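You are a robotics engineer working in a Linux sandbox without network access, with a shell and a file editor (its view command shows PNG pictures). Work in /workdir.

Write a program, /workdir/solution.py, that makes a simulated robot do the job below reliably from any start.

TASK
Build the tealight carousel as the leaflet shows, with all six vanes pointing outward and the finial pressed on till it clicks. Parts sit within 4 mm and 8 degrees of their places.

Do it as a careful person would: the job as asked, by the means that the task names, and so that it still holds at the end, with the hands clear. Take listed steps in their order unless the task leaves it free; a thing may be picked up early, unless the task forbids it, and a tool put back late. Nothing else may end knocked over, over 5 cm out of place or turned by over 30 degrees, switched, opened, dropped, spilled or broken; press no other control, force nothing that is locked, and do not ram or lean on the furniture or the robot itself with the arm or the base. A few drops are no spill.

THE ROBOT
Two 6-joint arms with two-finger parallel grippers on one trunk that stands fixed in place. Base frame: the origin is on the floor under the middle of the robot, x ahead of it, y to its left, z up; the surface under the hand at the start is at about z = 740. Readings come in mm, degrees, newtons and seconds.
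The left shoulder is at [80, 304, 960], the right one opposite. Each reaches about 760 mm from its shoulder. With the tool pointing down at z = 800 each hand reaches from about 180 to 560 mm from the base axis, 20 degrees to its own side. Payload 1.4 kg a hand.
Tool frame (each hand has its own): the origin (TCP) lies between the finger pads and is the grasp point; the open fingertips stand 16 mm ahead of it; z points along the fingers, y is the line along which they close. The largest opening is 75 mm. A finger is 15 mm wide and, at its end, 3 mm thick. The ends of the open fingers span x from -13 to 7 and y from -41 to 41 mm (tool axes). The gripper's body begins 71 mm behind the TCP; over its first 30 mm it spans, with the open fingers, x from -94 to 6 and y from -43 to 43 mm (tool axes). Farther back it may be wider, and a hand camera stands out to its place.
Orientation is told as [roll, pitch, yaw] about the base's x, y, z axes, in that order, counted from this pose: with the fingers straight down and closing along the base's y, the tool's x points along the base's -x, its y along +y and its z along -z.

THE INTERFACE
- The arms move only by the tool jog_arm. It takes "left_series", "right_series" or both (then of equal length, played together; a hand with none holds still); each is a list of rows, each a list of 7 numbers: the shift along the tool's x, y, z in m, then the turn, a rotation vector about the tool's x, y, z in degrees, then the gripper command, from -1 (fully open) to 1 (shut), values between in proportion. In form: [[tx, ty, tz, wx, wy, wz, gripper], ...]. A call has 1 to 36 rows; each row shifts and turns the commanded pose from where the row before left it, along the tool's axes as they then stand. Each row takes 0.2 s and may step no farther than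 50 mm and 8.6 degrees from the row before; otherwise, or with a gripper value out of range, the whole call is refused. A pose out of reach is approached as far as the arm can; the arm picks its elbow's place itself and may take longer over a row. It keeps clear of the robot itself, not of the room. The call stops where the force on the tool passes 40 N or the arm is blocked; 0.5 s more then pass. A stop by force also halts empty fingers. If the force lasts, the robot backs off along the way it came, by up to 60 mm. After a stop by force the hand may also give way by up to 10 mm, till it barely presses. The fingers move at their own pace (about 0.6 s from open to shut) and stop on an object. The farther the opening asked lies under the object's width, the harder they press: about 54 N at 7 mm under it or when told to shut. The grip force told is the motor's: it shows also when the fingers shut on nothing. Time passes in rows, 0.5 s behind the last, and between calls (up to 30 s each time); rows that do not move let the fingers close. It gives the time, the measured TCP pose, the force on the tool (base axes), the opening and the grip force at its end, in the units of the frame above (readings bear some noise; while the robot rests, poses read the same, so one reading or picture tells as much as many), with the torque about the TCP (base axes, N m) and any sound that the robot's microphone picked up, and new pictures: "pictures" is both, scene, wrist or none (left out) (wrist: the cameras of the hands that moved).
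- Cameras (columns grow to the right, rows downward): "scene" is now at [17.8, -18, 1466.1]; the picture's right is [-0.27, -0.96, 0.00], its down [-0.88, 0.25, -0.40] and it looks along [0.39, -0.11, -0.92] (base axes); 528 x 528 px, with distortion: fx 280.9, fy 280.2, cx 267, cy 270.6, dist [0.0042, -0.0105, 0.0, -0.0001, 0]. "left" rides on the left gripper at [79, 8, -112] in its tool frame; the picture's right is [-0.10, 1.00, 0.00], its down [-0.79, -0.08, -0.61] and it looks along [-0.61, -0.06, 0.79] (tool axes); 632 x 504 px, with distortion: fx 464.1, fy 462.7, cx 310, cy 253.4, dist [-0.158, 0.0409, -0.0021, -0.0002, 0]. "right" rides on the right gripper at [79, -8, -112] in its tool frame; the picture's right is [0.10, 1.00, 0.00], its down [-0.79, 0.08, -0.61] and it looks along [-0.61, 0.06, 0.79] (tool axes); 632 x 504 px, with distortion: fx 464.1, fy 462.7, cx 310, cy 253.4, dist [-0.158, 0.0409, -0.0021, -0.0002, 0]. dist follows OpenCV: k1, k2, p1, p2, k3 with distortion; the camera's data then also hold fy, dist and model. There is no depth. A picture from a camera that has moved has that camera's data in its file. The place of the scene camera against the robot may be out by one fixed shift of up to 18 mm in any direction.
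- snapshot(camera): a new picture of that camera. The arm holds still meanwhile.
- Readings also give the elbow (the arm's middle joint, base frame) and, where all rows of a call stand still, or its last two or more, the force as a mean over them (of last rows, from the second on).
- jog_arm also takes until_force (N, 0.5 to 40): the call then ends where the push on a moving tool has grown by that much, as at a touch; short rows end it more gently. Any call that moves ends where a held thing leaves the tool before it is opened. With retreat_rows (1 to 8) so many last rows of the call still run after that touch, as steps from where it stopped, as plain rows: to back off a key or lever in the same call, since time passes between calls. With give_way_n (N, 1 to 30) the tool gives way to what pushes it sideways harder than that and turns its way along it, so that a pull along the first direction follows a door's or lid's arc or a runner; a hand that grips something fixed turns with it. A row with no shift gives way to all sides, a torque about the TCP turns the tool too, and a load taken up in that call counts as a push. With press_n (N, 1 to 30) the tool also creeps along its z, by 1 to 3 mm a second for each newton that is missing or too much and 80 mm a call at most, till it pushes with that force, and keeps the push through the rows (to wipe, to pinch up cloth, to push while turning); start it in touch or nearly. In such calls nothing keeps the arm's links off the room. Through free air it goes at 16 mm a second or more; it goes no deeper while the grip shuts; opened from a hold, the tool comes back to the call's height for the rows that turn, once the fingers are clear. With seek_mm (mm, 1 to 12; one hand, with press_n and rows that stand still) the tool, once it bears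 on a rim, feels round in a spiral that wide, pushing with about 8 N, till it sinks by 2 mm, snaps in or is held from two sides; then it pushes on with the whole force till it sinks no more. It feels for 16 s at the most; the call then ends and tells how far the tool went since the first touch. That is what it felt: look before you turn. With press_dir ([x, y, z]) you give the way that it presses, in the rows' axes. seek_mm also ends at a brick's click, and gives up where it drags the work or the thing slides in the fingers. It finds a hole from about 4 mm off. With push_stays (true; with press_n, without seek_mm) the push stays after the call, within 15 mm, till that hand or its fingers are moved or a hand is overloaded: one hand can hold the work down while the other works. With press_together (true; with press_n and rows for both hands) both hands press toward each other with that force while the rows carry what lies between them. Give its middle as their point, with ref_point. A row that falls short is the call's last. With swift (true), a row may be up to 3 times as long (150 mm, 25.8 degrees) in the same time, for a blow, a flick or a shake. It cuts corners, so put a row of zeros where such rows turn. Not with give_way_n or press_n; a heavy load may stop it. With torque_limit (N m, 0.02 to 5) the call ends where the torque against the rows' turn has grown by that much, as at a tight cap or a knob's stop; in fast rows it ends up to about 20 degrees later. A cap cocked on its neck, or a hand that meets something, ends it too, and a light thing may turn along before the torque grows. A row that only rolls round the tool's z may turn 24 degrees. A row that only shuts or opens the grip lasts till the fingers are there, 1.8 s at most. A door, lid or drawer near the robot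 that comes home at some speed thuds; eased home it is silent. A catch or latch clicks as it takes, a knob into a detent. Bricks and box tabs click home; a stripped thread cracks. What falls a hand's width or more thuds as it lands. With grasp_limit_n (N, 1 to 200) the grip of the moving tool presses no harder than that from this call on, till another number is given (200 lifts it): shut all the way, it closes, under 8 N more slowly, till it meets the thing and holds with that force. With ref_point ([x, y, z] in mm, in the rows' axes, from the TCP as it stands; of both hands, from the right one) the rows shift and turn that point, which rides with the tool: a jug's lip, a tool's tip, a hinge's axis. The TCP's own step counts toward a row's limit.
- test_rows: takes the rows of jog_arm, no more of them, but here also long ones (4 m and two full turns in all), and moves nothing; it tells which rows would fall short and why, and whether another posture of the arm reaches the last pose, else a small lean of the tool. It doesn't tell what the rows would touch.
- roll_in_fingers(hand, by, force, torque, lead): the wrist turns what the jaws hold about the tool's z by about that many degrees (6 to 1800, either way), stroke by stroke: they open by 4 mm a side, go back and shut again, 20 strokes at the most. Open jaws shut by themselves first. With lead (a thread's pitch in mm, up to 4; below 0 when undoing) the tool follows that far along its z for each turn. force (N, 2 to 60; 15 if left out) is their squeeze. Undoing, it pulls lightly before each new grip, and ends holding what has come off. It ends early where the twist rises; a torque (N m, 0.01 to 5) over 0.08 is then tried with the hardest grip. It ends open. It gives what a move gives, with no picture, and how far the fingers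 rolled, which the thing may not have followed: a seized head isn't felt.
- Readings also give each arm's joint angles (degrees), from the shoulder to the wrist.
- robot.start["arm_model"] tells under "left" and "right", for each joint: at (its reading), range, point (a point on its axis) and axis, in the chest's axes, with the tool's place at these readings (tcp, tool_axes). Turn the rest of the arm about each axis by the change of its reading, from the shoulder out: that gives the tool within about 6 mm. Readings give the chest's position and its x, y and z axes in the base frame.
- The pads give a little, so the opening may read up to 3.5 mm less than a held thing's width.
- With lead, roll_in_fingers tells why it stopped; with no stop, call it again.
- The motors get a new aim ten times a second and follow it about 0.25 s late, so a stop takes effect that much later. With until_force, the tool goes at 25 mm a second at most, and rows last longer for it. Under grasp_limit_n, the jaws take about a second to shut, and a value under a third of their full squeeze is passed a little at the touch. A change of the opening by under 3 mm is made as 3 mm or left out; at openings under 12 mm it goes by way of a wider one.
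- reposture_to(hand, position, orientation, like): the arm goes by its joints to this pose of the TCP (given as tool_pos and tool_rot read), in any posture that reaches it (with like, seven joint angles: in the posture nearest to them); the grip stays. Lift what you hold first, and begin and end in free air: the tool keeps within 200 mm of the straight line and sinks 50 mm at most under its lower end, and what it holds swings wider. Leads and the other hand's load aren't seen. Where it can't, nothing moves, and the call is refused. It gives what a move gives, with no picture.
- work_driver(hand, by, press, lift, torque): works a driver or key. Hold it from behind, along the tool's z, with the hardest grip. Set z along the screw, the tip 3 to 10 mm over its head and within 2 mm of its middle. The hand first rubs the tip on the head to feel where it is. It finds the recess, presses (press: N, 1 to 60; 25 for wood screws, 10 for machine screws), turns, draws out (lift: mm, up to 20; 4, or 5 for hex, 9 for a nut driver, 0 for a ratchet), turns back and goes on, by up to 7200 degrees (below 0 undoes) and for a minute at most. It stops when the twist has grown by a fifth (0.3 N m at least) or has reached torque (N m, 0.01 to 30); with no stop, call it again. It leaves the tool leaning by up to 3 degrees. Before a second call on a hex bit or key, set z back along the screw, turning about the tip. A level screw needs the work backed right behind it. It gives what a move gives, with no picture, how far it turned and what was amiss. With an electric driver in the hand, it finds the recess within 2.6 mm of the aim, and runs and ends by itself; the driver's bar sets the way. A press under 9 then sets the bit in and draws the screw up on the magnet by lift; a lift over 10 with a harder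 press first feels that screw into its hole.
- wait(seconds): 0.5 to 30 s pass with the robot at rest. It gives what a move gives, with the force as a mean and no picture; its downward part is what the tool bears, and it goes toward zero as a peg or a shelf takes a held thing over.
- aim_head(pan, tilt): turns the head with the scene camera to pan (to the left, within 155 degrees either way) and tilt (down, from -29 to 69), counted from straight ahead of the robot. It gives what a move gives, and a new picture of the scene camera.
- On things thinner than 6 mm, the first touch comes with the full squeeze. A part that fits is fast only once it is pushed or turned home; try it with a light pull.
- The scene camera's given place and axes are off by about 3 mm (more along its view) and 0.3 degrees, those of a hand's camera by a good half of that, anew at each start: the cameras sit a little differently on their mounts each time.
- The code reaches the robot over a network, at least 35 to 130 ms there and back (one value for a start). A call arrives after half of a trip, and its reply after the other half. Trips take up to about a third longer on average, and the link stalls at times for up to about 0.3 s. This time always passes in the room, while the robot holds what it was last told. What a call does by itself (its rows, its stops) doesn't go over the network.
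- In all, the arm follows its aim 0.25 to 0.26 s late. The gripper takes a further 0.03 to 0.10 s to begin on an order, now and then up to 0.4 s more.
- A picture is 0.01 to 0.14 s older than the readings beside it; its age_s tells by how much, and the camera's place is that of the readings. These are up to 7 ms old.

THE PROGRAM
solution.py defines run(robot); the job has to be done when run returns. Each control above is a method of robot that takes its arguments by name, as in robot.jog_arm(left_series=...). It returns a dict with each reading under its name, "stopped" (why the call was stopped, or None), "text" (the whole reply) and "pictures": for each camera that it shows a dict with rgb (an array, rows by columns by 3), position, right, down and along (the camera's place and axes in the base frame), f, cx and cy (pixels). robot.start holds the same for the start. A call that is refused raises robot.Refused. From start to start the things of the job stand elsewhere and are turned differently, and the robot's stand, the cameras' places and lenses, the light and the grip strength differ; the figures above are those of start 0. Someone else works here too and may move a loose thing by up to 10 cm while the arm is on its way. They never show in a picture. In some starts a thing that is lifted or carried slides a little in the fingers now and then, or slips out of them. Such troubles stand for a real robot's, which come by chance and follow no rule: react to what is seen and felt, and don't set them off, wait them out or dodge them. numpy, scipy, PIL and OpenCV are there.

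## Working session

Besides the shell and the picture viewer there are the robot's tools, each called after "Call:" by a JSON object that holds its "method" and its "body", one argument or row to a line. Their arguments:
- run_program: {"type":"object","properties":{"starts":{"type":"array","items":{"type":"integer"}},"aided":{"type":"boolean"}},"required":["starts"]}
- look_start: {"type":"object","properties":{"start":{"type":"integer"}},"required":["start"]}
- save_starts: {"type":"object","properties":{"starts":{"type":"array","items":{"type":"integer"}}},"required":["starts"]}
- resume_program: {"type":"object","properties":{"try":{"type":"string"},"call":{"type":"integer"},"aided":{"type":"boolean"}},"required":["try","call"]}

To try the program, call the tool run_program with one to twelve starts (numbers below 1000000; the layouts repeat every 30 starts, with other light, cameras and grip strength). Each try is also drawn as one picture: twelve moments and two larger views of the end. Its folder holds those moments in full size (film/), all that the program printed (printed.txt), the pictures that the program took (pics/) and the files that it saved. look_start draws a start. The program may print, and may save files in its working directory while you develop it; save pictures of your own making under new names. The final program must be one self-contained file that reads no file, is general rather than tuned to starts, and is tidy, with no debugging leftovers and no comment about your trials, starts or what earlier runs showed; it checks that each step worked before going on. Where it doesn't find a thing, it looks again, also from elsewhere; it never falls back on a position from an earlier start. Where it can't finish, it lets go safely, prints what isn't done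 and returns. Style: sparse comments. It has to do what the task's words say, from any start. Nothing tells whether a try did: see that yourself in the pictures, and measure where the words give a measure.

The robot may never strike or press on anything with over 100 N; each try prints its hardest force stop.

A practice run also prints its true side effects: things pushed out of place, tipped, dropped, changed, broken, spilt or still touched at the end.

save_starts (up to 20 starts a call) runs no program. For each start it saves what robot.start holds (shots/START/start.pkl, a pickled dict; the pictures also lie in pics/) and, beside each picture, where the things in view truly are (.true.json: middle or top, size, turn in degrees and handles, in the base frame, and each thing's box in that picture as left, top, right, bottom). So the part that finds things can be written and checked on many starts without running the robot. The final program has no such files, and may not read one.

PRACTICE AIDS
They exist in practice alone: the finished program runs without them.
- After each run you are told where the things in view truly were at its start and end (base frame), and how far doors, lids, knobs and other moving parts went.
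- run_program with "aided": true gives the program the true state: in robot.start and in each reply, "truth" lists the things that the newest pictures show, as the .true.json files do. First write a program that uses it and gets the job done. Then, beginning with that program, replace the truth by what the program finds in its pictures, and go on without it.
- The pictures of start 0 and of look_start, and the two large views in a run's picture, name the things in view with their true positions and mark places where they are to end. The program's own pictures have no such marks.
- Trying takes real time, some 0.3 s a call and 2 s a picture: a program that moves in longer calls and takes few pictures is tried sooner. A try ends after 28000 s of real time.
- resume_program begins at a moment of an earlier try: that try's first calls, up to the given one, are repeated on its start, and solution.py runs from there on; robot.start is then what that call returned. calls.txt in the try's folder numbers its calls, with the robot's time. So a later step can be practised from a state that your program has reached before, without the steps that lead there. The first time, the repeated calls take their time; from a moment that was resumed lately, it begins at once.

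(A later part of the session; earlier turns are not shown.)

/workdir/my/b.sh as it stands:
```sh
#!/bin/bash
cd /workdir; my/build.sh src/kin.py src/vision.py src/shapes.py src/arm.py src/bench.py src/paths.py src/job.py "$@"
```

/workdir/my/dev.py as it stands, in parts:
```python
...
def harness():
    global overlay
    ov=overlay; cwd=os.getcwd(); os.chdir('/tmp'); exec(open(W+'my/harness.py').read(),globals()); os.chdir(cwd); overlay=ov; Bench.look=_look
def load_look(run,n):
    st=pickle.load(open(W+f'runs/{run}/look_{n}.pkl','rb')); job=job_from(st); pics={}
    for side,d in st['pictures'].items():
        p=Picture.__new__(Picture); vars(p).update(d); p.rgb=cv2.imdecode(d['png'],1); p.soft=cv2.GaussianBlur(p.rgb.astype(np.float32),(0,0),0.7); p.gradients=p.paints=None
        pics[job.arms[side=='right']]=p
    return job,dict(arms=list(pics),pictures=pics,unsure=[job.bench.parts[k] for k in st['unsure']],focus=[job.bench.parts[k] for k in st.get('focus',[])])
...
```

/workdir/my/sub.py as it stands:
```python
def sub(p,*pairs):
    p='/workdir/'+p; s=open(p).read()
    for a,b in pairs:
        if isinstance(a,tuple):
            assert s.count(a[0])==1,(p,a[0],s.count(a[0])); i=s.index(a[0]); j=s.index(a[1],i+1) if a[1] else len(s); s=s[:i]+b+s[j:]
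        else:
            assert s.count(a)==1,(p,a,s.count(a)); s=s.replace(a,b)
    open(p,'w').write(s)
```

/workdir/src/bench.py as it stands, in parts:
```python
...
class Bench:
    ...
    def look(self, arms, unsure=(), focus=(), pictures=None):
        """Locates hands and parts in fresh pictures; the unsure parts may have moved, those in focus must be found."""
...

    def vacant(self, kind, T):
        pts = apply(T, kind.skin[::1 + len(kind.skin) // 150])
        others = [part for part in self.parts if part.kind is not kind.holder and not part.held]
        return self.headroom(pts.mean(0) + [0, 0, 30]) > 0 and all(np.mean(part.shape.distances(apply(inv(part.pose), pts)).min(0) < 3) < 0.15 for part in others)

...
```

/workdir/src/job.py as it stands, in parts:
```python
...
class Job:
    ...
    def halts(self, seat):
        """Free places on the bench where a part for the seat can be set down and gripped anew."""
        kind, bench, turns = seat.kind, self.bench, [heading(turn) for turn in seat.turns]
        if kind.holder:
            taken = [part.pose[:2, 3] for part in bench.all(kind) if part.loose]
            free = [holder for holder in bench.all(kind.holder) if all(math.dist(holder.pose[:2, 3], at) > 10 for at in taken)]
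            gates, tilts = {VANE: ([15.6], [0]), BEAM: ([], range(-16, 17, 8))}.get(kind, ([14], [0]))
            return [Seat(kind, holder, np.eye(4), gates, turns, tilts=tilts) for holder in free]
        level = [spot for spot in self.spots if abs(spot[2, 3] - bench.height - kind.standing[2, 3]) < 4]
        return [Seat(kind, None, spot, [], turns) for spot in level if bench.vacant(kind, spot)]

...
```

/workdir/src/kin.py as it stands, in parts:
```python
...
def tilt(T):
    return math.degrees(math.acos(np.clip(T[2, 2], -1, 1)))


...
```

Call:
{"method": "run_program", "body": {
  "starts": [11,9,23,16,1,20],
  "aided": true
}}

```text
start 11: the program ran to its end; ended at 565 s after 204 calls; force stops 0; side effects: none; picture: runs/042_start11/film.png
truly, at the start (base frame, mm): carousel base middle [460.0, -205.0, 763.0], turned -90.0 degrees; tree turntable middle [480.0, 125.0, 871.0], turned -90.0 degrees; tealight middle [320.0, -40.0, 757.0], turned -90.0 degrees; tealight middle [320.0, 32.0, 757.0], turned -90.0 degrees; tealight middle [392.0, -40.0, 757.0], turned -90.0 degrees; tealight middle [392.0, 32.0, 757.0], turned -90.0 degrees; turned post middle [325.0, 105.0, 836.0], turned -90.0 degrees; turned post middle [325.0, 165.0, 836.0], turned -90.0 degrees; top beam middle [585.0, -465.0, 765.0], turned -90.0 degrees; spoked hub middle [510.0, -10.0, 767.0], turned -80.0 degrees; fan vane middle [347.0, -385.0, 769.0], turned 0.0 degrees; fan vane middle [347.0, -465.0, 769.0], turned 0.0 degrees; fan vane middle [347.0, -545.0, 769.0], turned 0.0 degrees; fan vane middle [472.0, -385.0, 769.0], turned 0.0 degrees; fan vane middle [472.0, -465.0, 769.0], turned 0.0 degrees; fan vane middle [472.0, -545.0, 769.0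], turned 0.0 degrees
truly, at the end (base frame, mm): carousel base middle [460.0, -205.0, 763.0], turned -90.0 degrees; tree turntable middle [480.0, 125.0, 871.0], turned -90.0 degrees; tealight middle [320.0, -40.0, 757.0], turned -90.0 degrees; tealight middle [320.0, 32.0, 757.0], turned -90.0 degrees; top beam middle [586.0, -463.0, 765.0], turned -90.0 degrees; spoked hub middle [510.0, -10.0, 767.0], turned -80.0 degrees; fan vane middle [347.0, -385.0, 769.0], turned 0.0 degrees; fan vane middle [347.0, -465.0, 769.0], turned 0.0 degrees; fan vane middle [347.0, -545.0, 769.0], turned 0.0 degrees; fan vane middle [472.0, -385.0, 769.0], turned 0.0 degrees; fan vane middle [472.0, -465.0, 769.0], turned 0.0 degrees; fan vane middle [472.0, -545.0, 769.0], turned 0.0 degrees; finial middle [580.0, 65.0, 764.0], turned -90.0 degrees; carousel board middle [450.0, -205.0, 753.0], turned -90.0 degrees; carousel leaflet middle [815.0, -433.0, 873.0], turned -89.0 degrees; display board middle [450.0, -400.0, 585.0], turned -90.0 degrees
landed beam 30 [ 586.16 -388.17  761.86] 5 ([582.0, -388.0, 763.0], -108.0)
  ready 41
landed beam 47 [ 595.62 -384.1   761.76] 5 ([592.0, -384.0, 763.0], -99.0)
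  ready 58
landed beam 64 [ 613.14 -371.99  758.53] 3 ([614.0, -370.0, 755.0], -76.0)
TROUBLE 72 the hand doesn't get to the beam
TROUBLE 87 seat out of reach
  ready 113
landed beam 123 [ 617.95 -427.83  761.61] 43 ([615.0, -426.0, 762.0], -90.0)
RAKE 123 198 43.34093900323178
TROUBLE 135 the beam can't be reached
  ready 166
landed beam 172 [ 607.74 -416.22  762.69] 1 ([604.0, -415.0, 765.0], -73.0)
  ready 183
204 t 564 real 585 cpu 112

start 9: the program ran to its end; ended at 980 s after 285 calls; force stops 0; side effects: none; picture: runs/042_start9/film.png
truly, at the start (base frame, mm): carousel base middle [517.0, -187.0, 763.0], turned -89.0 degrees; tree turntable middle [533.0, 144.0, 871.0], turned -89.0 degrees; tealight middle [375.0, -23.0, 757.0], turned -89.0 degrees; tealight middle [374.0, 49.0, 757.0], turned -89.0 degrees; tealight middle [447.0, -22.0, 757.0], turned -89.0 degrees; tealight middle [446.0, 50.0, 757.0], turned -89.0 degrees; turned post middle [379.0, 122.0, 836.0], turned -89.0 degrees; turned post middle [378.0, 182.0, 836.0], turned -89.0 degrees; top beam middle [644.0, -445.0, 765.0], turned -89.0 degrees; spoked hub middle [565.0, 9.0, 767.0], turned -79.0 degrees; fan vane middle [405.0, -368.0, 769.0], turned 1.0 degrees; fan vane middle [406.0, -448.0, 769.0], turned 1.0 degrees; fan vane middle [407.0, -528.0, 769.0], turned 1.0 degrees; fan vane middle [530.0, -366.0, 769.0], turned 1.0 degrees; fan vane middle [531.0, -446.0, 769.0], turned 1.0 degrees; fan vane middle [532.0, -526.0, 769.0], turned 1.0 degrees
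truly, at the end (base frame, mm): carousel base middle [516.0, -187.0, 763.0], turned -90.0 degrees; tree turntable middle [533.0, 144.0, 871.0], turned -89.0 degrees; tealight middle [375.0, -23.0, 757.0], turned -89.0 degrees; tealight middle [374.0, 49.0, 757.0], turned -89.0 degrees; tealight middle [447.0, -22.0, 757.0], turned -89.0 degrees; tealight middle [446.0, 50.0, 757.0], turned -89.0 degrees; turned post middle [379.0, 122.0, 836.0], turned -89.0 degrees; turned post middle [378.0, 182.0, 836.0], turned -89.0 degrees; top beam middle [661.0, -340.0, 755.0], turned -67.0 degrees; spoked hub middle [565.0, 9.0, 767.0], turned -79.0 degrees; fan vane middle [405.0, -368.0, 769.0], turned 1.0 degrees; fan vane middle [406.0, -448.0, 769.0], turned 1.0 degrees; fan vane middle [407.0, -528.0, 769.0], turned 1.0 degrees; fan vane middle [530.0, -366.0, 769.0], turned 1.0 degrees; fan vane middle [531.0, -446.0, 769.0], turned 1.0 degrees; fan vane middle [532.0, -526.0, 769.0], turned 1.0 degrees
landed beam 30 [ 679.94 -391.11  763.27] 91 ([679.0, -392.0, 762.0], -82.0)
RAKE 30 117 91.29199137949055
TROUBLE 44 the beam can't be reached
TROUBLE 55 the hand doesn't get to the beam
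TROUBLE 62 the beam is not where it was
RAKE 65 138 91.31769122951981
TROUBLE 75 the beam can't be reached
RAKE 78 129 90.96611086317655
TROUBLE 90 the beam can't be reached
  ready 104
landed beam 110 [ 670.41 -330.81  767.68] 12 ([677.0, -329.0, 760.0], -113.0)
RAKE 110 67 12.214294059424123
TROUBLE 119 the beam can't be reached
  ready 136
landed beam 142 [ 675.98 -389.21  761.03] 35 ([677.0, -391.0, 761.0], -91.0)
RAKE 142 132 34.65940849599186
TROUBLE 156 the beam can't be reached
  ready 172
landed beam 178 [ 667.78 -332.26  754.89] 0 ([669.0, -332.0, 755.0], -65.0)
RAKE 178 60 0.15322725050721858
TROUBLE 185 the beam can't be reached
RAKE 190 68 0.03385720399750941
TROUBLE 197 the beam can't be reached
RAKE 202 67 0.008870546969244207
TROUBLE 208 the beam can't be reached
RAKE 213 67 0.02266903420106026
TROUBLE 221 the beam can't be reached
RAKE 226 67 0.0469865437540851
TROUBLE 234 the beam can't be reached
RAKE 239 68 0.1515637583917021
TROUBLE 247 the beam can't be reached
RAKE 252 66 0.07758232949191303
TROUBLE 259 the beam can't be reached
RAKE 264 68 0.07942958495967406
TROUBLE 270 the beam can't be reached
RAKE 275 68 0.10178245153057465
TROUBLE 282 the beam can't be reached
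FAILED beam 282 the beam can't be reached
285 t 980 real 880 cpu 194

start 23: the program ran to its end; ended at 432 s after 154 calls; force stops 0; side effects: none; picture: runs/042_start23/film.png
truly, at the start (base frame, mm): carousel base middle [469.0, -198.0, 763.0], turned -90.0 degrees; tree turntable middle [488.0, 132.0, 871.0], turned -90.0 degrees; tealight middle [329.0, -34.0, 757.0], turned -90.0 degrees; tealight middle [328.0, 38.0, 757.0], turned -90.0 degrees; tealight middle [401.0, -34.0, 757.0], turned -90.0 degrees; tealight middle [400.0, 38.0, 757.0], turned -90.0 degrees; turned post middle [333.0, 111.0, 836.0], turned -90.0 degrees; turned post middle [333.0, 171.0, 836.0], turned -90.0 degrees; top beam middle [595.0, -458.0, 765.0], turned -90.0 degrees; spoked hub middle [518.0, -3.0, 767.0], turned -80.0 degrees; fan vane middle [357.0, -379.0, 769.0], turned 0.0 degrees; fan vane middle [357.0, -459.0, 769.0], turned 0.0 degrees; fan vane middle [357.0, -539.0, 769.0], turned 0.0 degrees; fan vane middle [482.0, -378.0, 769.0], turned 0.0 degrees; fan vane middle [482.0, -458.0, 769.0], turned 0.0 degrees; fan vane middle [482.0, -538.0, 769.0], turned 0.0 degrees
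truly, at the end (base frame, mm): carousel base middle [469.0, -198.0, 763.0], turned -90.0 degrees; tree turntable middle [488.0, 132.0, 871.0], turned -90.0 degrees; tealight middle [329.0, -34.0, 757.0], turned -90.0 degrees; tealight middle [400.0, 38.0, 757.0], turned -90.0 degrees; turned post middle [333.0, 111.0, 836.0], turned -90.0 degrees; turned post middle [333.0, 171.0, 836.0], turned -90.0 degrees; top beam middle [601.0, -459.0, 765.0], turned -89.0 degrees; spoked hub middle [518.0, -3.0, 767.0], turned -80.0 degrees; fan vane middle [357.0, -379.0, 769.0], turned 0.0 degrees; fan vane middle [357.0, -459.0, 769.0], turned 0.0 degrees; fan vane middle [357.0, -539.0, 769.0], turned 0.0 degrees; fan vane middle [482.0, -378.0, 769.0], turned 0.0 degrees; fan vane middle [482.0, -458.0, 769.0], turned 0.0 degrees; fan vane middle [482.0, -538.0, 769.0], turned 0.0 degrees; finial middle [588.0, 72.0, 764.0], turned -90.0 degrees; carousel board middle [459.0, -199.0, 753.0], turned -90.0 degrees
landed beam 30 [ 617.83 -370.68  761.35] 4 ([618.0, -365.0, 762.0], -109.0)
  ready 42
landed beam 48 [ 602.86 -405.2   762.39] 5 ([602.0, -400.0, 765.0], -89.0)
  ready 58
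landed beam 64 [ 611.04 -381.97  760.28] 3 ([611.0, -377.0, 763.0], -76.0)
  ready 75
landed beam 84 [ 625.05 -347.11  762.25] 28 ([628.0, -343.0, 761.0], -88.0)
RAKE 84 204 28.28971557306861
TROUBLE 98 the beam can't be reached
  ready 112
landed beam 118 [ 615.71 -338.82  757.2 ] 2 ([613.0, -335.0, 761.0], -78.0)
  ready 133
154 t 432 real 441 cpu 98

start 16: the program ran to its end; ended at 503 s after 178 calls; force stops 0; side effects: none; picture: runs/042_start16/film.png
truly, at the start (base frame, mm): carousel base middle [471.0, -202.0, 763.0], turned -90.0 degrees; tree turntable middle [489.0, 128.0, 871.0], turned -90.0 degrees; tealight middle [330.0, -38.0, 757.0], turned -90.0 degrees; tealight middle [329.0, 34.0, 757.0], turned -90.0 degrees; tealight middle [402.0, -37.0, 757.0], turned -90.0 degrees; tealight middle [401.0, 35.0, 757.0], turned -90.0 degrees; turned post middle [334.0, 107.0, 836.0], turned -90.0 degrees; turned post middle [333.0, 167.0, 836.0], turned -90.0 degrees; top beam middle [598.0, -461.0, 765.0], turned -90.0 degrees; spoked hub middle [520.0, -6.0, 767.0], turned -80.0 degrees; fan vane middle [359.0, -383.0, 769.0], turned 0.0 degrees; fan vane middle [360.0, -463.0, 769.0], turned 0.0 degrees; fan vane middle [360.0, -543.0, 769.0], turned 0.0 degrees; fan vane middle [484.0, -382.0, 769.0], turned 0.0 degrees; fan vane middle [485.0, -462.0, 769.0], turned 0.0 degrees; fan vane middle [485.0, -542.0, 769.0], turned 0.0 degrees
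truly, at the end (base frame, mm): carousel base middle [471.0, -202.0, 763.0], turned -90.0 degrees; tree turntable middle [489.0, 128.0, 871.0], turned -90.0 degrees; tealight middle [330.0, -38.0, 757.0], turned -90.0 degrees; tealight middle [330.0, 34.0, 757.0], turned -90.0 degrees; tealight middle [402.0, -37.0, 757.0], turned -90.0 degrees; tealight middle [402.0, 35.0, 757.0], turned -90.0 degrees; turned post middle [334.0, 107.0, 836.0], turned -90.0 degrees; turned post middle [333.0, 167.0, 836.0], turned -90.0 degrees; top beam middle [601.0, -463.0, 765.0], turned -90.0 degrees; spoked hub middle [520.0, -6.0, 767.0], turned -80.0 degrees; fan vane middle [359.0, -383.0, 769.0], turned 0.0 degrees; fan vane middle [360.0, -463.0, 769.0], turned 0.0 degrees; fan vane middle [360.0, -543.0, 769.0], turned 0.0 degrees; fan vane middle [484.0, -382.0, 769.0], turned 0.0 degrees; fan vane middle [485.0, -462.0, 769.0], turned 0.0 degrees; fan vane middle [485.0, -542.0, 769.0], turned 0.0 degrees
landed beam 31 [ 611.21 -395.57  762.73] 5 ([610.0, -394.0, 764.0], -101.0)
  ready 41
landed beam 47 [ 590.72 -348.69  760.03] 4 ([589.0, -347.0, 761.0], -102.0)
  ready 58
landed beam 64 [ 630.98 -371.84  762.53] 29 ([632.0, -368.0, 761.0], -90.0)
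RAKE 64 194 28.723137439399636
TROUBLE 76 the beam can't be reached
  ready 90
landed beam 96 [ 631.52 -403.93  761.29] 32 ([632.0, -403.0, 761.0], -93.0)
RAKE 96 188 32.106873439454496
TROUBLE 110 the beam can't be reached
  ready 127
landed beam 133 [ 609.19 -358.    758.49] 2 ([606.0, -358.0, 762.0], -77.0)
TROUBLE 143 the right arm was stopped: stopped in row 11 (right hand): the held thing left the tool; the commanded pose is now the measured one
  ready 158
178 t 503 real 507 cpu 110

start 1: the program ran to its end; ended at 584 s after 253 calls; force stops 0; side effects: none; picture: runs/042_start1/film.png
truly, at the start (base frame, mm): carousel base middle [466.0, -201.0, 763.0], turned -91.0 degrees; tree turntable middle [491.0, 128.0, 871.0], turned -91.0 degrees; tealight middle [329.0, -34.0, 757.0], turned -91.0 degrees; tealight middle [330.0, 38.0, 757.0], turned -91.0 degrees; tealight middle [401.0, -35.0, 757.0], turned -91.0 degrees; tealight middle [402.0, 37.0, 757.0], turned -91.0 degrees; turned post middle [336.0, 111.0, 836.0], turned -91.0 degrees; turned post middle [337.0, 171.0, 836.0], turned -91.0 degrees; top beam middle [586.0, -463.0, 765.0], turned -91.0 degrees; spoked hub middle [519.0, -7.0, 767.0], turned -81.0 degrees; fan vane middle [349.0, -379.0, 769.0], turned -1.0 degrees; fan vane middle [348.0, -459.0, 769.0], turned -1.0 degrees; fan vane middle [346.0, -539.0, 769.0], turned -1.0 degrees; fan vane middle [474.0, -381.0, 769.0], turned -1.0 degrees; fan vane middle [473.0, -461.0, 769.0], turned -1.0 degrees; fan vane middle [471.0, -541.0, 769.0], turned -1.0 degrees
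truly, at the end (base frame, mm): carousel base middle [466.0, -201.0, 763.0], turned -91.0 degrees; tree turntable middle [492.0, 128.0, 871.0], turned -91.0 degrees; tealight middle [329.0, -34.0, 757.0], turned -91.0 degrees; tealight middle [330.0, 38.0, 757.0], turned -91.0 degrees; tealight middle [415.0, -63.0, 757.0], turned -92.0 degrees; tealight middle [399.0, 36.0, 757.0], turned -92.0 degrees; turned post middle [337.0, 171.0, 836.0], turned -91.0 degrees; top beam middle [586.0, -463.0, 765.0], turned -91.0 degrees; spoked hub middle [519.0, -7.0, 767.0], turned -81.0 degrees; fan vane middle [349.0, -379.0, 769.0], turned -1.0 degrees; fan vane middle [348.0, -459.0, 769.0], turned -1.0 degrees; fan vane middle [347.0, -539.0, 769.0], turned -1.0 degrees; fan vane middle [474.0, -381.0, 769.0], turned -1.0 degrees; fan vane middle [473.0, -461.0, 769.0], turned -1.0 degrees; fan vane middle [471.0, -541.0, 769.0], turned -1.0 degrees; finial middle [567.0, 28.0, 764.0], turned -88.0 degrees
landed finial 31 [576.31  28.49 758.11] 90 ()
TROUBLE 31 the finial can't be reached
TROUBLE 31 the finial can't be reached
TROUBLE 31 the finial can't be reached
TROUBLE 31 the finial can't be reached
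TROUBLE 31 the finial can't be reached
TROUBLE 31 the finial can't be reached
TROUBLE 31 the finial can't be reached
TROUBLE 31 the finial can't be reached
TROUBLE 31 the finial can't be reached
FAILED finial 31 the finial can't be reached
landed hub 48 [510.76 -40.3  760.12] 0 ([505.0, -40.0, 767.0], -80.0)
  ready 59
landed hub 65 [506.15 -48.95 759.89] 0 ([501.0, -49.0, 767.0], -81.0)
  ready 75
landed tealight 106 [419.41 -61.02 758.43] 2 ([402.0, 37.0, 757.0], -91.0)
  ready 117
FAILED post 204 not found again: post
landed turntable 223 [506.49  76.18 796.55] 24 ([527.0, 67.0, 858.0], -94.0)
  ready 235
253 t 583 real 534 cpu 104

start 20: the program ran to its end; ended at 730 s after 281 calls; force stops 0; side effects: carousel table is still touched; picture: runs/042_start20/film.png
truly, at the start (base frame, mm): carousel base middle [411.0, -176.0, 763.0], turned -90.0 degrees; tree turntable middle [431.0, 154.0, 871.0], turned -90.0 degrees; tealight middle [271.0, -12.0, 757.0], turned -90.0 degrees; tealight middle [271.0, 60.0, 757.0], turned -90.0 degrees; tealight middle [343.0, -12.0, 757.0], turned -90.0 degrees; tealight middle [343.0, 60.0, 757.0], turned -90.0 degrees; turned post middle [276.0, 133.0, 836.0], turned -90.0 degrees; turned post middle [276.0, 193.0, 836.0], turned -90.0 degrees; top beam middle [537.0, -436.0, 765.0], turned -90.0 degrees; spoked hub middle [461.0, 19.0, 767.0], turned -80.0 degrees; fan vane middle [298.0, -357.0, 769.0], turned 0.0 degrees; fan vane middle [298.0, -437.0, 769.0], turned 0.0 degrees; fan vane middle [299.0, -517.0, 769.0], turned 0.0 degrees; fan vane middle [423.0, -356.0, 769.0], turned 0.0 degrees; fan vane middle [423.0, -436.0, 769.0], turned 0.0 degrees; fan vane middle [424.0,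 -516.0, 769.0], turned 0.0 degrees
truly, at the end (base frame, mm): carousel base middle [411.0, -176.0, 763.0], turned -90.0 degrees; tree turntable middle [440.0, 86.0, 903.0], turned -99.0 degrees; tealight middle [271.0, -12.0, 757.0], turned -90.0 degrees; tealight middle [271.0, 60.0, 757.0], turned -90.0 degrees; tealight middle [343.0, -13.0, 757.0], turned -88.0 degrees; tealight middle [448.0, -24.0, 757.0], turned -99.0 degrees; turned post middle [324.0, 178.0, 757.0], turned -15.0 degrees; turned post middle [229.0, 68.0, 757.0], turned -54.0 degrees; top beam middle [537.0, -436.0, 765.0], turned -90.0 degrees; spoked hub middle [489.0, 36.0, 767.0], turned -119.0 degrees; fan vane middle [298.0, -357.0, 769.0], turned 0.0 degrees; fan vane middle [298.0, -437.0, 769.0], turned 0.0 degrees; fan vane middle [299.0, -517.0, 769.0], turned 0.0 degrees; fan vane middle [423.0, -356.0, 769.0], turned 0.0 degrees; fan vane middle [423.0, -436.0, 769.0], turned 0.0 degrees; fan vane middle [424.0, -516.0, 769.0], turned 0.0 degrees
landed finial 33 [515.3   59.48 761.03] 1 ()
  ready 44
landed finial 50 [519.5   75.61 761.13] 1 ()
  ready 63
landed hub 95 [447.53 -27.12 759.51] 0 ([446.0, -25.0, 767.0], -84.0)
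  ready 106
landed hub 112 [450.85 -28.63 759.47] 0 ([449.0, -26.0, 767.0], -84.0)
  ready 123
FAILED hub 138 the hub doesn't go home
landed tealight 182 [350.48  22.9  758.53] 2 ([351.0, 25.0, 757.0], -83.0)
  ready 195
landed post 223 [316.4  178.2  758.72] 88 ([276.0, 193.0, 836.0], -90.0)
  ready 234
landed post 245 [317.68 178.02 759.  ] 88 ([223.0, 82.0, 802.0], -85.0)
TROUBLE 248 the post is not where it was
TROUBLE 251 the post can't be reached
TROUBLE 251 the post can't be reached
TROUBLE 251 the post can't be reached
TROUBLE 251 the post can't be reached
TROUBLE 251 the post can't be reached
TROUBLE 251 the post can't be reached
TROUBLE 251 the post can't be reached
TROUBLE 251 the post can't be reached
FAILED post 251 the post can't be reached
landed turntable 268 [431.39  96.91 799.44] 12 ([441.0, 88.0, 866.0], -99.0)
  ready 281
281 t 730 real 721 cpu 130
```

```bash
cd /workdir; grep -n -B22 "FAILED hub" runs/042_start20/out.txt | cut -c1-170; grep -n -B25 -m1 "left the tool" runs/042_start16/out.txt | cut -c1-170
```

```text
95-      found hub [449. -27.] [  0.93 536.     0.89   0.76   0.98]
96- GRASP hub right 25.0 46.13 [112 t=256]
97-  look 115 r 1280/1388 d=1.8mm,1.2° 0.7s
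98-  look 117 r 1265/1398 d=0.9mm,0.2° 0.4s
99-      reach [-0.61 -0.75 -1.68]
100-      reach [-1.07 -0.51 -0.18]
101-  look 120 r 1109/1252 d=0.5mm,0.1° 0.4s
102-    opening 20.6 [0.76 1.06 0.45] 
103-  look 123 r 542/604 d=1.0mm,0.1° held 0.93/836 [ 0.   0.1  0.   0.  -0.1 -0. ] tealight12:0.46/28 0.3s
104-  look 127 r 60/68 d=3.1mm,0.4° l 947/1094 d=0.8mm,0.2° held 0.92/1260 [ 0. -0. -0.  0.  0.  0.] 0.7s
105-    hover off [ 5.42  6.16 42.89] tilt [-1.38 -1.12] yaw 0.0 2 
106-    sink [-0.86  0.   32.66] [-7.7 -6.3 -0.2] 
107-    sink [ 1.87  1.43 27.33] [-5.3 -5.2  0.9] 
108-    sink [ 3.84  2.9  26.81] [2.  1.  4.4] 
109-  look 132 r 72/76 d=1.3mm,0.1° l 885/1047 d=0.3mm,0.1° held 0.91/1258 [-0.   0.   0.   0.2  0.3  0.2] finial15:0.38/37 0.5s
110-    sunk off [ 3.64  4.16 27.06] tilt [-1.28 -0.91] yaw 0.2 
111-    sink [ 3.64  3.49 26.65] [3.1 2.8 4.3] 
112-  look 135 r 71/78 d=0.4mm,0.1° l 874/1034 d=0.1mm,0.0° held 0.92/1268 [-0. -0.  0.  0.  0.  0.] finial15:0.28/39 0.5s
113-    sunk off [ 3.4   3.71 26.9 ] tilt [-0.99 -0.72] yaw 0.2 
114-    sink [ 4.62  4.72 26.4 ] [-2.1 -0.8  3.4] 
115-  look 138 r 65/72 d=0.5mm,0.1° l 878/1027 d=0.2mm,0.1° held 0.93/1259 [-0.  0.  0.  0.  0. -0.] finial15:0.34/38 0.4s
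116-    sunk off [ 5.05  4.95 26.59] tilt [-1.47 -1.15] yaw 0.2 
117:FAILED hub the hub doesn't go home
85-      reach [ 0.12  0.17 -3.09]
86- TROUBLE the beam can't be reached [110 t=333]
87-  look 113 r 788/957 d=5.1mm,1.3° holder16:0.42/105 0.6s
88-      found beam [ 588. -463.] [  0.97 238.     0.92   0.88   0.62]
89- GRASP beam right 22.27 -91.71 [113 t=340]
90-  look 116 r 401/435 d=3.5mm,0.3° 0.4s
91-  look 118 r 366/415 d=0.6mm,0.0° 0.3s
92-      reach [-1.77  2.33 -1.75]
93-      reach [-0.43  0.93 -1.06]
94-  look 121 r 333/386 d=1.5mm,0.1° 0.3s
95-      reach [-1.14  0.18 -1.58]
96-      reach [ 0.65 -0.43 -0.43]
97-  look 124 r 359/415 d=0.5mm,1.1° 0.6s
98-    opening 27.4 [ 2.02 -1.17 -0.06] 
99-  look 127 r 215/240 d=0.9mm,0.3° held 0.86/140 [-0.2  0.1 -0.7  0.1 -0.3  1. ] 0.2s
100-DROP beam [ 606.33 -356.77  811.1 ] 34.91
101-  look 133 r 975/1150 d=1.7mm,1.1° holder16:0.60/167 0.7s
102-      found beam [ 608. -375.] [  0.95 225.     0.94   0.86   0.76]
103- GRASP beam right 17.96 -76.36 [133 t=401]
104-  look 136 r 477/547 d=1.8mm,0.4° 0.4s
105-  look 138 r 437/513 d=0.9mm,0.2° holder16:0.59/90 0.2s
106-      reach [-2.15 -0.62 -1.79]
107-      reach [ 0.96 -0.22  0.68]
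108-  look 141 r 340/402 d=1.3mm,0.1° 0.2s
109-    opening 26.8 [-0.27  2.36 -1.17] 
110:  STOPPED 143 stopped in row 11 (right hand): the held thing left the tool; the commanded pose is now the measured one
```

```bash
cd /workdir; cat > /tmp/e7.py <<'EOF'
exec(open('/workdir/my/sub.py').read())
sub('src/bench.py', ("def vacant(self, kind, T):\n", 'def vacant(self, kind, T, overlap=0.15):\n'), (".min(0) < 3) < 0.15 for", ".min(0) < 3) <= overlap for"))
sub('src/job.py', ("if bench.vacant(kind, spot)]", "if bench.vacant(kind, spot, 0)]"))
EOF
python3 /tmp/e7.py; mkdir -p old/src042; cp src/*.py old/src042/; awk '/STEP tealights/{f=1} /STEP turntable/{f=0} f' runs/030_start28/out.txt | grep -v "reach\|^    sink" | cut -c1-190; ls runs/030_start28 | grep -v "look_\|state_"
```

```text
STEP tealights 12 real 86 cpu 17
 GRASP tealight right 15.0 41.06 [12 t=33]
  look 15 r 1052/1263 d=7.1mm,0.6° tealight4:0.56/93 tealight7:0.47/93 0.8s
  look 17 r 762/1038 d=0.9mm,0.4° tealight5:0.03/143 tealight7:0.52/71 2.0s
      found tealight [387.  22.] [  0.65 138.     0.45   0.76   0.88]
 TROUBLE the tealight is not where it was [17 t=46]
 GRASP tealight right 20.0 49.57 [18 t=52]
  look 21 r 1000/1123 d=1.7mm,0.3° 0.6s
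  look 23 r 748/854 d=0.9mm,0.3° 0.4s
  look 26 r 511/653 d=0.9mm,0.1° 0.3s
    opening 36.3 [0.34 0.01 0.01] 
  look 29 r 769/861 d=1.2mm,0.1° held 0.81/133 [-0.1 -0.1  0.1 -0.2  0.7  0.1] 0.4s
  look 33 r 945/982 d=1.6mm,0.3° l 1344/1512 d=5.0mm,0.6° held 0.58/189 [ 0.   0.  -0.1  0.3 -0.  -0.1] tealight4:0.58/189 12.8s
    hover off [-0.66  0.63 38.32] tilt [-0.38 -0.34] yaw -19.9 2 
  look 37 r 847/899 d=1.9mm,0.3° l 1322/1488 d=0.5mm,0.1° held 0.64/193 [ 0.  -0.  -0.   0.  -0.1 -0. ] 5.3s
    poised 6.2 off [ 0.78 -2.5  12.13] tilt [-0.02  0.02] yaw -20.3 [0.  0.  6.2] 
    tap [ 0.05 -0.44 -2.14] [-1.7  0.1  1.5] 
  look 40 r 805/860 d=0.4mm,0.1° l 1279/1467 d=0.1mm,0.1° held 0.77/139 [-0.9  0.1  1.5  0.6 -0.7  0.2] 1.5s
    seen 6.2 off [-1.76 -0.67  5.38] tilt [0.76 0.08] yaw -19.6 [0.  0.  6.2] 
  look 43 r 854/904 d=0.6mm,0.0° l 1313/1478 d=0.3mm,0.0° held 0.62/197 [ 0.1  0.   0.1  0.1 -0.2 -0. ] 1.5s
    poised 6.2 off [ 0.27 -0.92 11.55] tilt [ 0.15 -0.06] yaw -20.1 [0.  0.  6.2] 
    tap [ 0.84  0.23 -3.32] [-4.5 -1.5 -0.1] 
  look 46 r 810/866 d=0.1mm,0.0° l 1292/1471 d=0.0mm,0.0° held 0.79/128 [-0.1  0.   0.  -0.   0.1  0. ] 0.5s
    seen 6.2 off [0.73 0.2  2.72] tilt [0.09 0.03] yaw -20.1 [0.  0.  6.2] 
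  look 49 r 810/847 d=0.1mm,0.0° l 1296/1464 d=0.1mm,0.1° held 0.79/145 [-0.  -0.   0.1  0.  -0.  -0. ] 0.4s
    sunk off [1.88 0.78 2.87] tilt [-0.15 -0.08] yaw -20.1 
  look 52 r 821/856 d=0.1mm,0.1° l 1261/1454 d=0.1mm,0.0° held 0.83/126 [-0.1  0.   0.1  0.  -0.1 -0. ] 0.4s
    sunk off [1.78 0.82 0.43] tilt [-0.16 -0.11] yaw -20.1 
  look 56 r 1057/1094 d=0.6mm,0.1° l 1316/1503 d=0.1mm,0.0° 0.6s
 END off [0.88 0.14 0.34] tilt [-0.27 -0.31] yaw -20.0 (np.float64(0.9107142857142857), np.int64(168)) beam [ 590. -431.] -90.0 hub [518.  24.] -80.0 turn [488. 159.] -90.0 [56 t=140]
 GRASP tealight right 10.0 40.47 [56 t=140]
  look 60 r 1055/1246 d=2.9mm,0.4° base0:0.53/47 0.8s
  look 62 r 815/955 d=0.6mm,0.3° 0.9s
  look 67 r 541/647 d=1.1mm,0.3° 0.3s
    opening 36.3 [-0.11 -1.18  1.15] 
  look 70 r 655/744 d=0.4mm,0.2° held 0.76/134 [-0.  -0.1  0.  -0.2  0.   0. ] 0.5s
  look 74 r 475/514 d=2.0mm,0.8° l 1118/1286 d=0.9mm,0.1° held 0.70/187 [-1.   0.1  1.9  0.5 -0.9  1.4] 12.3s
    hover off [-1.69 -5.46 34.4 ] tilt [0.73 0.84] yaw -28.8 2 
  look 79 r 382/402 d=0.2mm,0.1° l 1052/1254 d=0.2mm,0.1° held 0.76/188 [ 0.   0.   0.1  0.  -0.  -0. ] 0.6s
    poised 6.2 off [-0.    0.76 11.94] tilt [-0.11  0.13] yaw -30.1 [0.  0.  6.2] 
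    tap [ 1.63  0.92 -1.92] [ 2.4  1.  -0.1] 
  look 82 r 334/356 d=0.3mm,0.0° l 1024/1243 d=0.2mm,0.1° held 0.73/164 [-0.  0. -0. -0.  0.  0.] 0.6s
    seen 6.2 off [1.42 1.17 4.41] tilt [-0.24  0.01] yaw -29.9 [0.  0.  6.2] 
  look 85 r 307/338 d=0.2mm,0.0° l 1031/1254 d=0.1mm,0.1° held 0.94/109 [-0. -0.  0. -0.  0.  0.] 0.5s
    sunk off [-0.15  0.8   0.  ] tilt [0.21 0.09] yaw -29.9 
  look 89 r 549/612 d=1.3mm,0.1° l 1116/1341 d=0.1mm,0.1° 0.5s
 END off [-0.64  0.71  0.37] tilt [0.61 0.86] yaw -30.0 (np.float64(0.8385093167701864), np.int64(161)) beam [ 590. -431.] -90.0 hub [518.  24.] -80.0 turn [488. 159.] -90.0 [89 t=235]
 GRASP tealight right 15.0 50.51 [89 t=235]
  look 93 r 1348/1508 d=2.9mm,0.6° 0.8s
  look 95 r 1122/1301 d=0.5mm,0.3° tealight6:0.54/156 0.9s
  look 99 r 880/998 d=1.9mm,0.1° 0.9s
  look 104 r 817/931 d=0.2mm,0.1° 0.3s
    opening 35.9 [ 0.28 -0.28 -1.43] 
  look 107 r 920/978 d=0.8mm,0.1° held 0.81/129 [-0.  -0.2 -0.  -0.1  0.4  0. ] 0.4s
  look 111 r 648/674 d=2.2mm,0.7° l 1154/1294 d=0.1mm,0.1° held 0.76/188 [-0.8  0.   1.4  1.1 -0.3 -0.3] 3.8s
    hover off [-5.22  1.8  33.86] tilt [ 0.59 -0.52] yaw -19.6 2 
  look 116 r 572/600 d=1.5mm,0.2° l 1116/1238 d=0.3mm,0.1° held 0.74/190 [ 0.  -0.  -0.  -0.  -0.3  0. ] 2.1s
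    poised 6.2 off [ 0.58 -1.43 10.82] tilt [0.01 0.1 ] yaw -20.2 [0.  0.  6.2] 
    tap [ 0.69  0.08 -2.11] [-0.4  0.3 -0.8] 
  look 119 r 546/584 d=0.4mm,0.1° l 1089/1231 d=0.1mm,0.1° held 0.75/135 [-0.1 -0.  -0.  -0.1 -0.   0. ] 2.0s
    seen 6.2 off [0.74 0.19 3.65] tilt [-0.12  0.01] yaw -20.1 [0.  0.  6.2] 
  look 123 r 532/578 d=0.1mm,0.1° l 1097/1228 d=0.1mm,0.0° held 0.79/115 [-0.  -0.   0.1  0.  -0.  -0. ] 1.6s
    sunk off [0.69 0.24 1.17] tilt [-0.31 -0.09] yaw -20.1 
  look 127 r 758/810 d=0.8mm,0.0° l 1205/1383 d=0.1mm,0.1° 0.7s
 END off [-0.16 -0.71  0.31] tilt [ 0.08 -0.17] yaw -20.0 (np.float64(0.8914285714285715), np.int64(175)) beam [ 590. -431.] -90.0 hub [518.  24.] -80.0 turn [488. 159.] -90.0 [127 t=344]
 GRASP tealight right 10.0 12.62 [127 t=344]
  look 131 r 710/767 d=2.9mm,0.6° 1.1s
  look 133 r 399/451 d=0.8mm,0.3° 0.6s
  look 137 r 258/304 d=1.1mm,0.2° 0.5s
  look 139 r 252/292 d=0.4mm,0.1° 0.2s
    opening 35.9 [-1.04 -0.26  0.  ] 
  look 142 r 427/473 d=0.9mm,0.0° held 0.91/128 [-0.  -0.1 -0.1 -0.1  0.1  0. ] 0.3s
  look 146 r 1222/1323 d=4.3mm,0.9° l 983/1151 d=1.5mm,0.1° held 0.73/193 [-0.1  0.   0.3  0.2 -0.6 -0. ] 4.0s
    hover off [-5.69 -0.93 34.15] tilt [0.04 0.05] yaw -0.0 2 
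  look 151 r 977/1062 d=0.4mm,0.1° l 909/1077 d=0.2mm,0.1° held 0.71/196 [-0.1  0.   0.2  0.1 -0.2 -0. ] 2.1s
    poised 6.2 off [ 0.43  0.53 12.87] tilt [0.24 0.14] yaw 0.0 [0.  0.  6.2] 
    tap [ 0.75  1.22 -3.35] [ 0.2  0.  -1.2] 
  look 154 r 886/964 d=0.4mm,0.1° l 837/1031 d=0.1mm,0.0° held 0.75/138 [-0.2  0.   0.  -0.1  0.2  0. ] 1.9s
    seen 6.2 off [0.78 0.69 2.76] tilt [-0.09 -0.1 ] yaw -0.1 [0.  0.  6.2] 
  look 157 r 828/907 d=0.4mm,0.0° l 815/1008 d=0.2mm,0.1° held 0.83/114 [ 0. -0. -0.  0. -0. -0.] 0.5s
    sunk off [ 0.52  0.63 -0.71] tilt [-0.03 -0.14] yaw -0.1 
  look 161 r 1328/1473 d=0.5mm,0.1° l 1044/1256 d=0.3mm,0.1° 0.7s
 END off [-0.74  0.27  0.27] tilt [0.7  0.58] yaw 0.0 (np.float64(0.8379888268156425), np.int64(179)) beam [ 590. -431.] -90.0 hub [518.  24.] -80.0 turn [488. 159.] -90.0 [161 t=433]
calls.txt
film
film.png
out.txt
pics
printed.txt
solution.py
```

```bash
cd /workdir; ls runs/030_start28/film | tail -5; tail -25 runs/030_start28/out.txt | cut -c1-160; python3 - <<'EOF'
import pickle,glob
for f in sorted(glob.glob('/workdir/runs/030_start28/pics/*.true.json'))[:0]: print(f)
EOF
ls runs/030_start28/pics | wc -l; ls runs/030_start28/pics | tail -4
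```

```text
07_409s.png
08_510s.png
09_647s.png
10_897s.png
11_998s.png
  look 336 r 263/336 d=2.1mm,0.3° 0.2s
 TROUBLE the hand doesn't get to the beam [336 t=897]
 GRASP beam right 20.0 103.28 [338 t=903]
  look 341 r 430/578 d=3.7mm,0.8° base0:0.57/147 0.4s
  look 343 r 311/344 d=2.0mm,0.2° 0.2s
      reach [ -1.24   0.03 -10.13]
      reach [ 0.84  1.36 -9.38]
  look 346 r 244/290 d=1.2mm,0.3° 0.2s
 TROUBLE the hand doesn't get to the beam [346 t=918]
 GRASP beam right 22.27 -78.7 [348 t=925]
  look 352 r 371/465 d=6.6mm,1.6° vane7:0.56/39 vane12:0.00/58 0.3s
      found vane [ 438. -526.] [ 0.97 31.    0.97  0.69  1.  ]
  look 354 r 315/347 d=1.4mm,0.3° 0.2s
      reach [ -0.15  -2.92 -10.22]
      reach [ 1.63 -1.41 -9.7 ]
  look 357 r 263/290 d=1.3mm,0.2° 0.2s
 TROUBLE the hand doesn't get to the beam [357 t=951]
 GRASP beam right 22.27 99.36 [359 t=958]
  look 363 r 317/480 d=1.9mm,2.5° base0:0.36/96 post3:0.41/46 turntable13:0.48/93 0.5s
  look 365 r 266/302 d=0.4mm,0.3° 0.2s
      reach [ -5.38  -2.   -12.05]
      reach [ -4.08  -2.09 -11.52]
  look 368 r 241/264 d=1.3mm,0.4° 0.2s
 TROUBLE the hand doesn't get to the beam [368 t=984]
FAILED beam the hand doesn't get to the beam
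312
412_right.json
412_right.png
415_right.json
415_right.png
```

View /workdir/runs/030_start28/film.png

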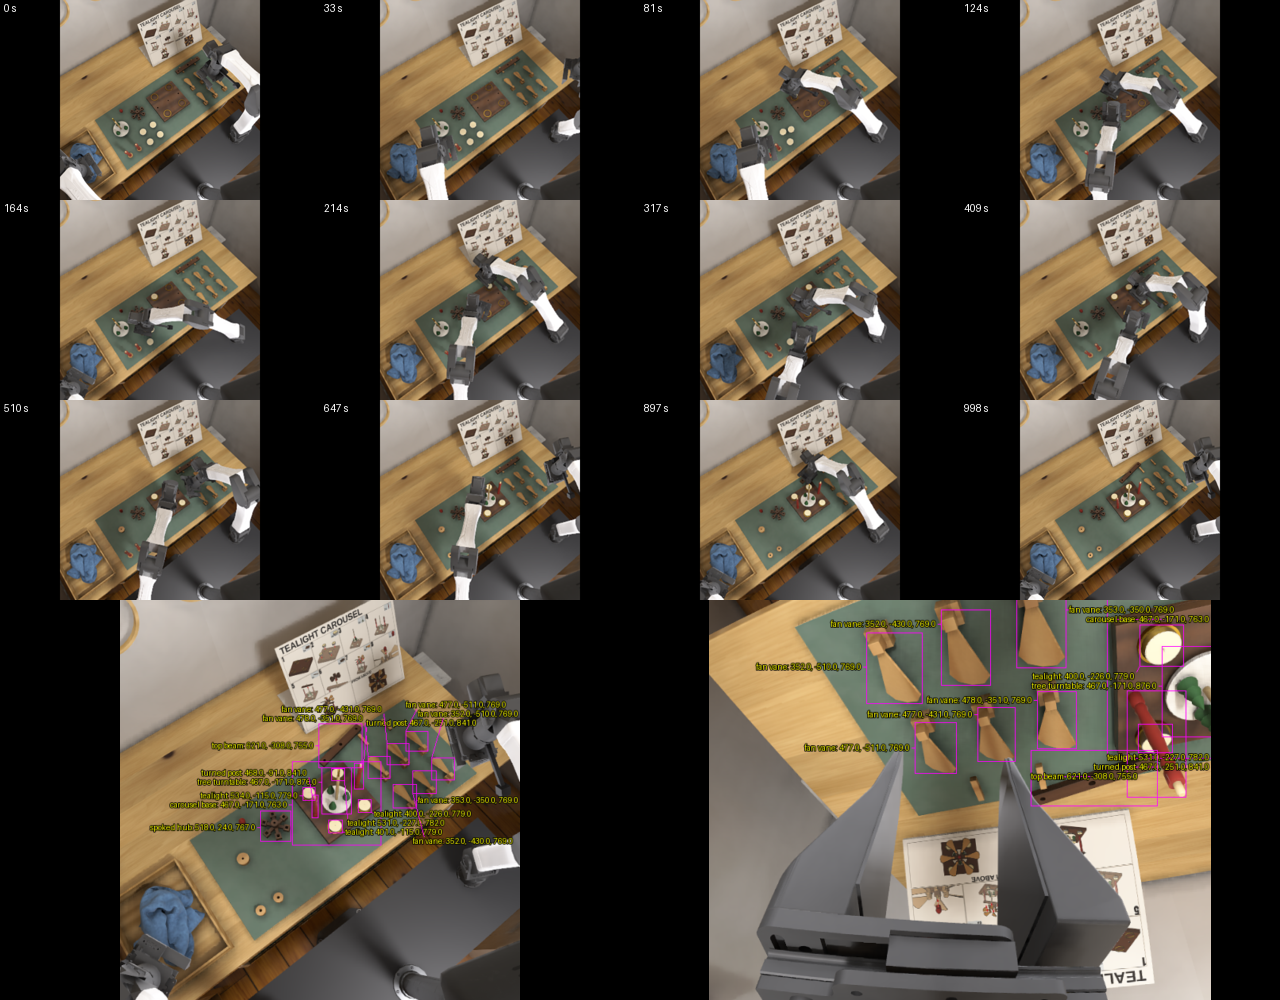

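```bash
cd /workdir; cat > /tmp/s1.py <<'EOF'
exec(open('/workdir/my/dev.py').read()); harness()
import collections,re
D=collections.defaultdict(list)
for d in sorted(glob.glob(W+'runs/030_start*')+glob.glob(W+'runs/029_start*')):
    if 'VERIFY' not in open(d+'/out.txt').read(): continue
    ns=sorted(int(re.findall(r'look_(\d+)',f)[0]) for f in glob.glob(d+'/look_*.pkl'))
    if not ns: continue
    job,kw=load_look(d.split('/')[-1],ns[-1]); fit=job.bench.look(**kw)
    for p in job.bench.parts:
        if p.seated: D[p.kind.name].append((p.local[2,3]-p.home[2],tilt(p.local),np.linalg.norm((p.local[:3,3]-p.home)[:2]),d[-10:]))
for k,v in D.items():
    a=np.array([x[:3] for x in v]); print(k,len(a),'z',np.percentile(a[:,0],[0,50,90,100]),'tilt',np.percentile(a[:,1],[50,90,100]),'xy',np.percentile(a[:,2],[50,90,100]),[x for x in v if x[0]>2 or x[1]>5][:3])
EOF
python3 /tmp/s1.py; grep -h "VERIFY\|AGAIN" runs/030_start*/printed.txt | cut -c1-150
```

```text
turntable 18 z [-0.39 -0.11 -0.02 -0.  ] tilt [0.25 0.36 0.41] xy [0.19 0.4  0.46] []
hub 18 z [-0.11 -0.01  0.49  0.7 ] tilt [0.11 0.38 0.65] xy [0.12 0.17 0.19] []
tealight 72 z [-0.33  0.17  0.72  1.24] tilt [0.25 0.66 1.11] xy [0.28 0.7  1.06] []
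finial 18 z [-0.13  0.26  0.62  1.7 ] tilt [0.12 0.44 0.56] xy [0.08 0.17 0.46] []
beam 18 z [-0.01  0.17  0.64  1.04] tilt [1.33 2.3  2.83] xy [0.47 0.73 1.28] []
vane 108 z [-0.74 -0.2   0.05  0.94] tilt [2.77 3.31 5.52] xy [0.16 0.34 0.41] [(np.float64(0.1328367749381414), 5.524538848544779, np.float64(0.041723985047847675), '30_start16')]
post 36 z [-0.05  0.02  0.6   5.92] tilt [0.26 0.54 1.55] xy [0.1  0.18 0.4 ] [(np.float64(5.923020257461985), 1.5455706543174283, np.float64(0.260847166215741), '30_start26')]
VERIFY 822 [0.99 0.51 0.  ] -0.5589714673711228 1.6846222462862954 [] [] beam [ 460. -205.] -90.0 hub [ 460. -204.] -30.0 turn [ 460. -204.] -88.0
VERIFY 704 [1.31 0.22 0.  ] -0.4988253253548578 -0.5958303663527431 [] [] beam [ 460. -205.] -90.0 hub [ 460. -205.] -30.0 turn [ 460. -205.] -91.0
VERIFY 640 [0.92 0.02 0.  ] -0.7812556639939316 0.04421782598211621 [] [] beam [ 472. -202.] -90.0 hub [ 471. -202.] -29.0 turn [ 471. -202.] -90.0
AGAIN 628 ['vane'] 1 -274.6467432617576
VERIFY 698 [ 0.74 -0.23  0.  ] 0.16042561704082914 1.1551237466694317 [] [] beam [ 461. -205.] -90.0 hub [ 460. -205.] -30.0 turn [ 460. -205.] -89.0
VERIFY 686 [ 0.82 -0.23  0.  ] -0.4355415989211906 -1.7716139974611451 [] [] beam [ 461. -205.] -90.0 hub [ 460. -205.] -30.0 turn [ 460. -205.] -92.0
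VERIFY 683 [ 1.3  -0.06 -0.  ] 0.49061744838007826 -1.5142477046461522 [] [] beam [ 470. -196.] -88.0 hub [ 470. -196.] -29.0 turn [ 469. -196.] -90.0
VERIFY 671 [0.68 0.85 0.  ] 0.3244213324989005 0.6161093338785122 [] [] beam [ 463. -210.] -91.0 hub [ 462. -211.] -31.0 turn [ 462. -211.] -90.0
VERIFY 811 [ 1.3  -0.51 -0.  ] -0.2573820755364977 -1.4717382544451993 [] ['post'] beam [ 458. -198.] -90.0 hub [ 457. -198.] -30.0 turn [ 457. -198.]
VERIFY 736 [ 0.97  0.09 -0.  ] -0.1381830748611037 0.9522588653968569 [] [] beam [ 460. -205.] -90.0 hub [ 460. -206.] -30.0 turn [ 460. -205.] -89.0
VERIFY 646 [1.24 0.04 0.  ] -0.5503698229356644 -0.14257078105882215 [] [] beam [ 460. -205.] -90.0 hub [ 460. -205.] -30.0 turn [ 460. -205.] -90.0
```

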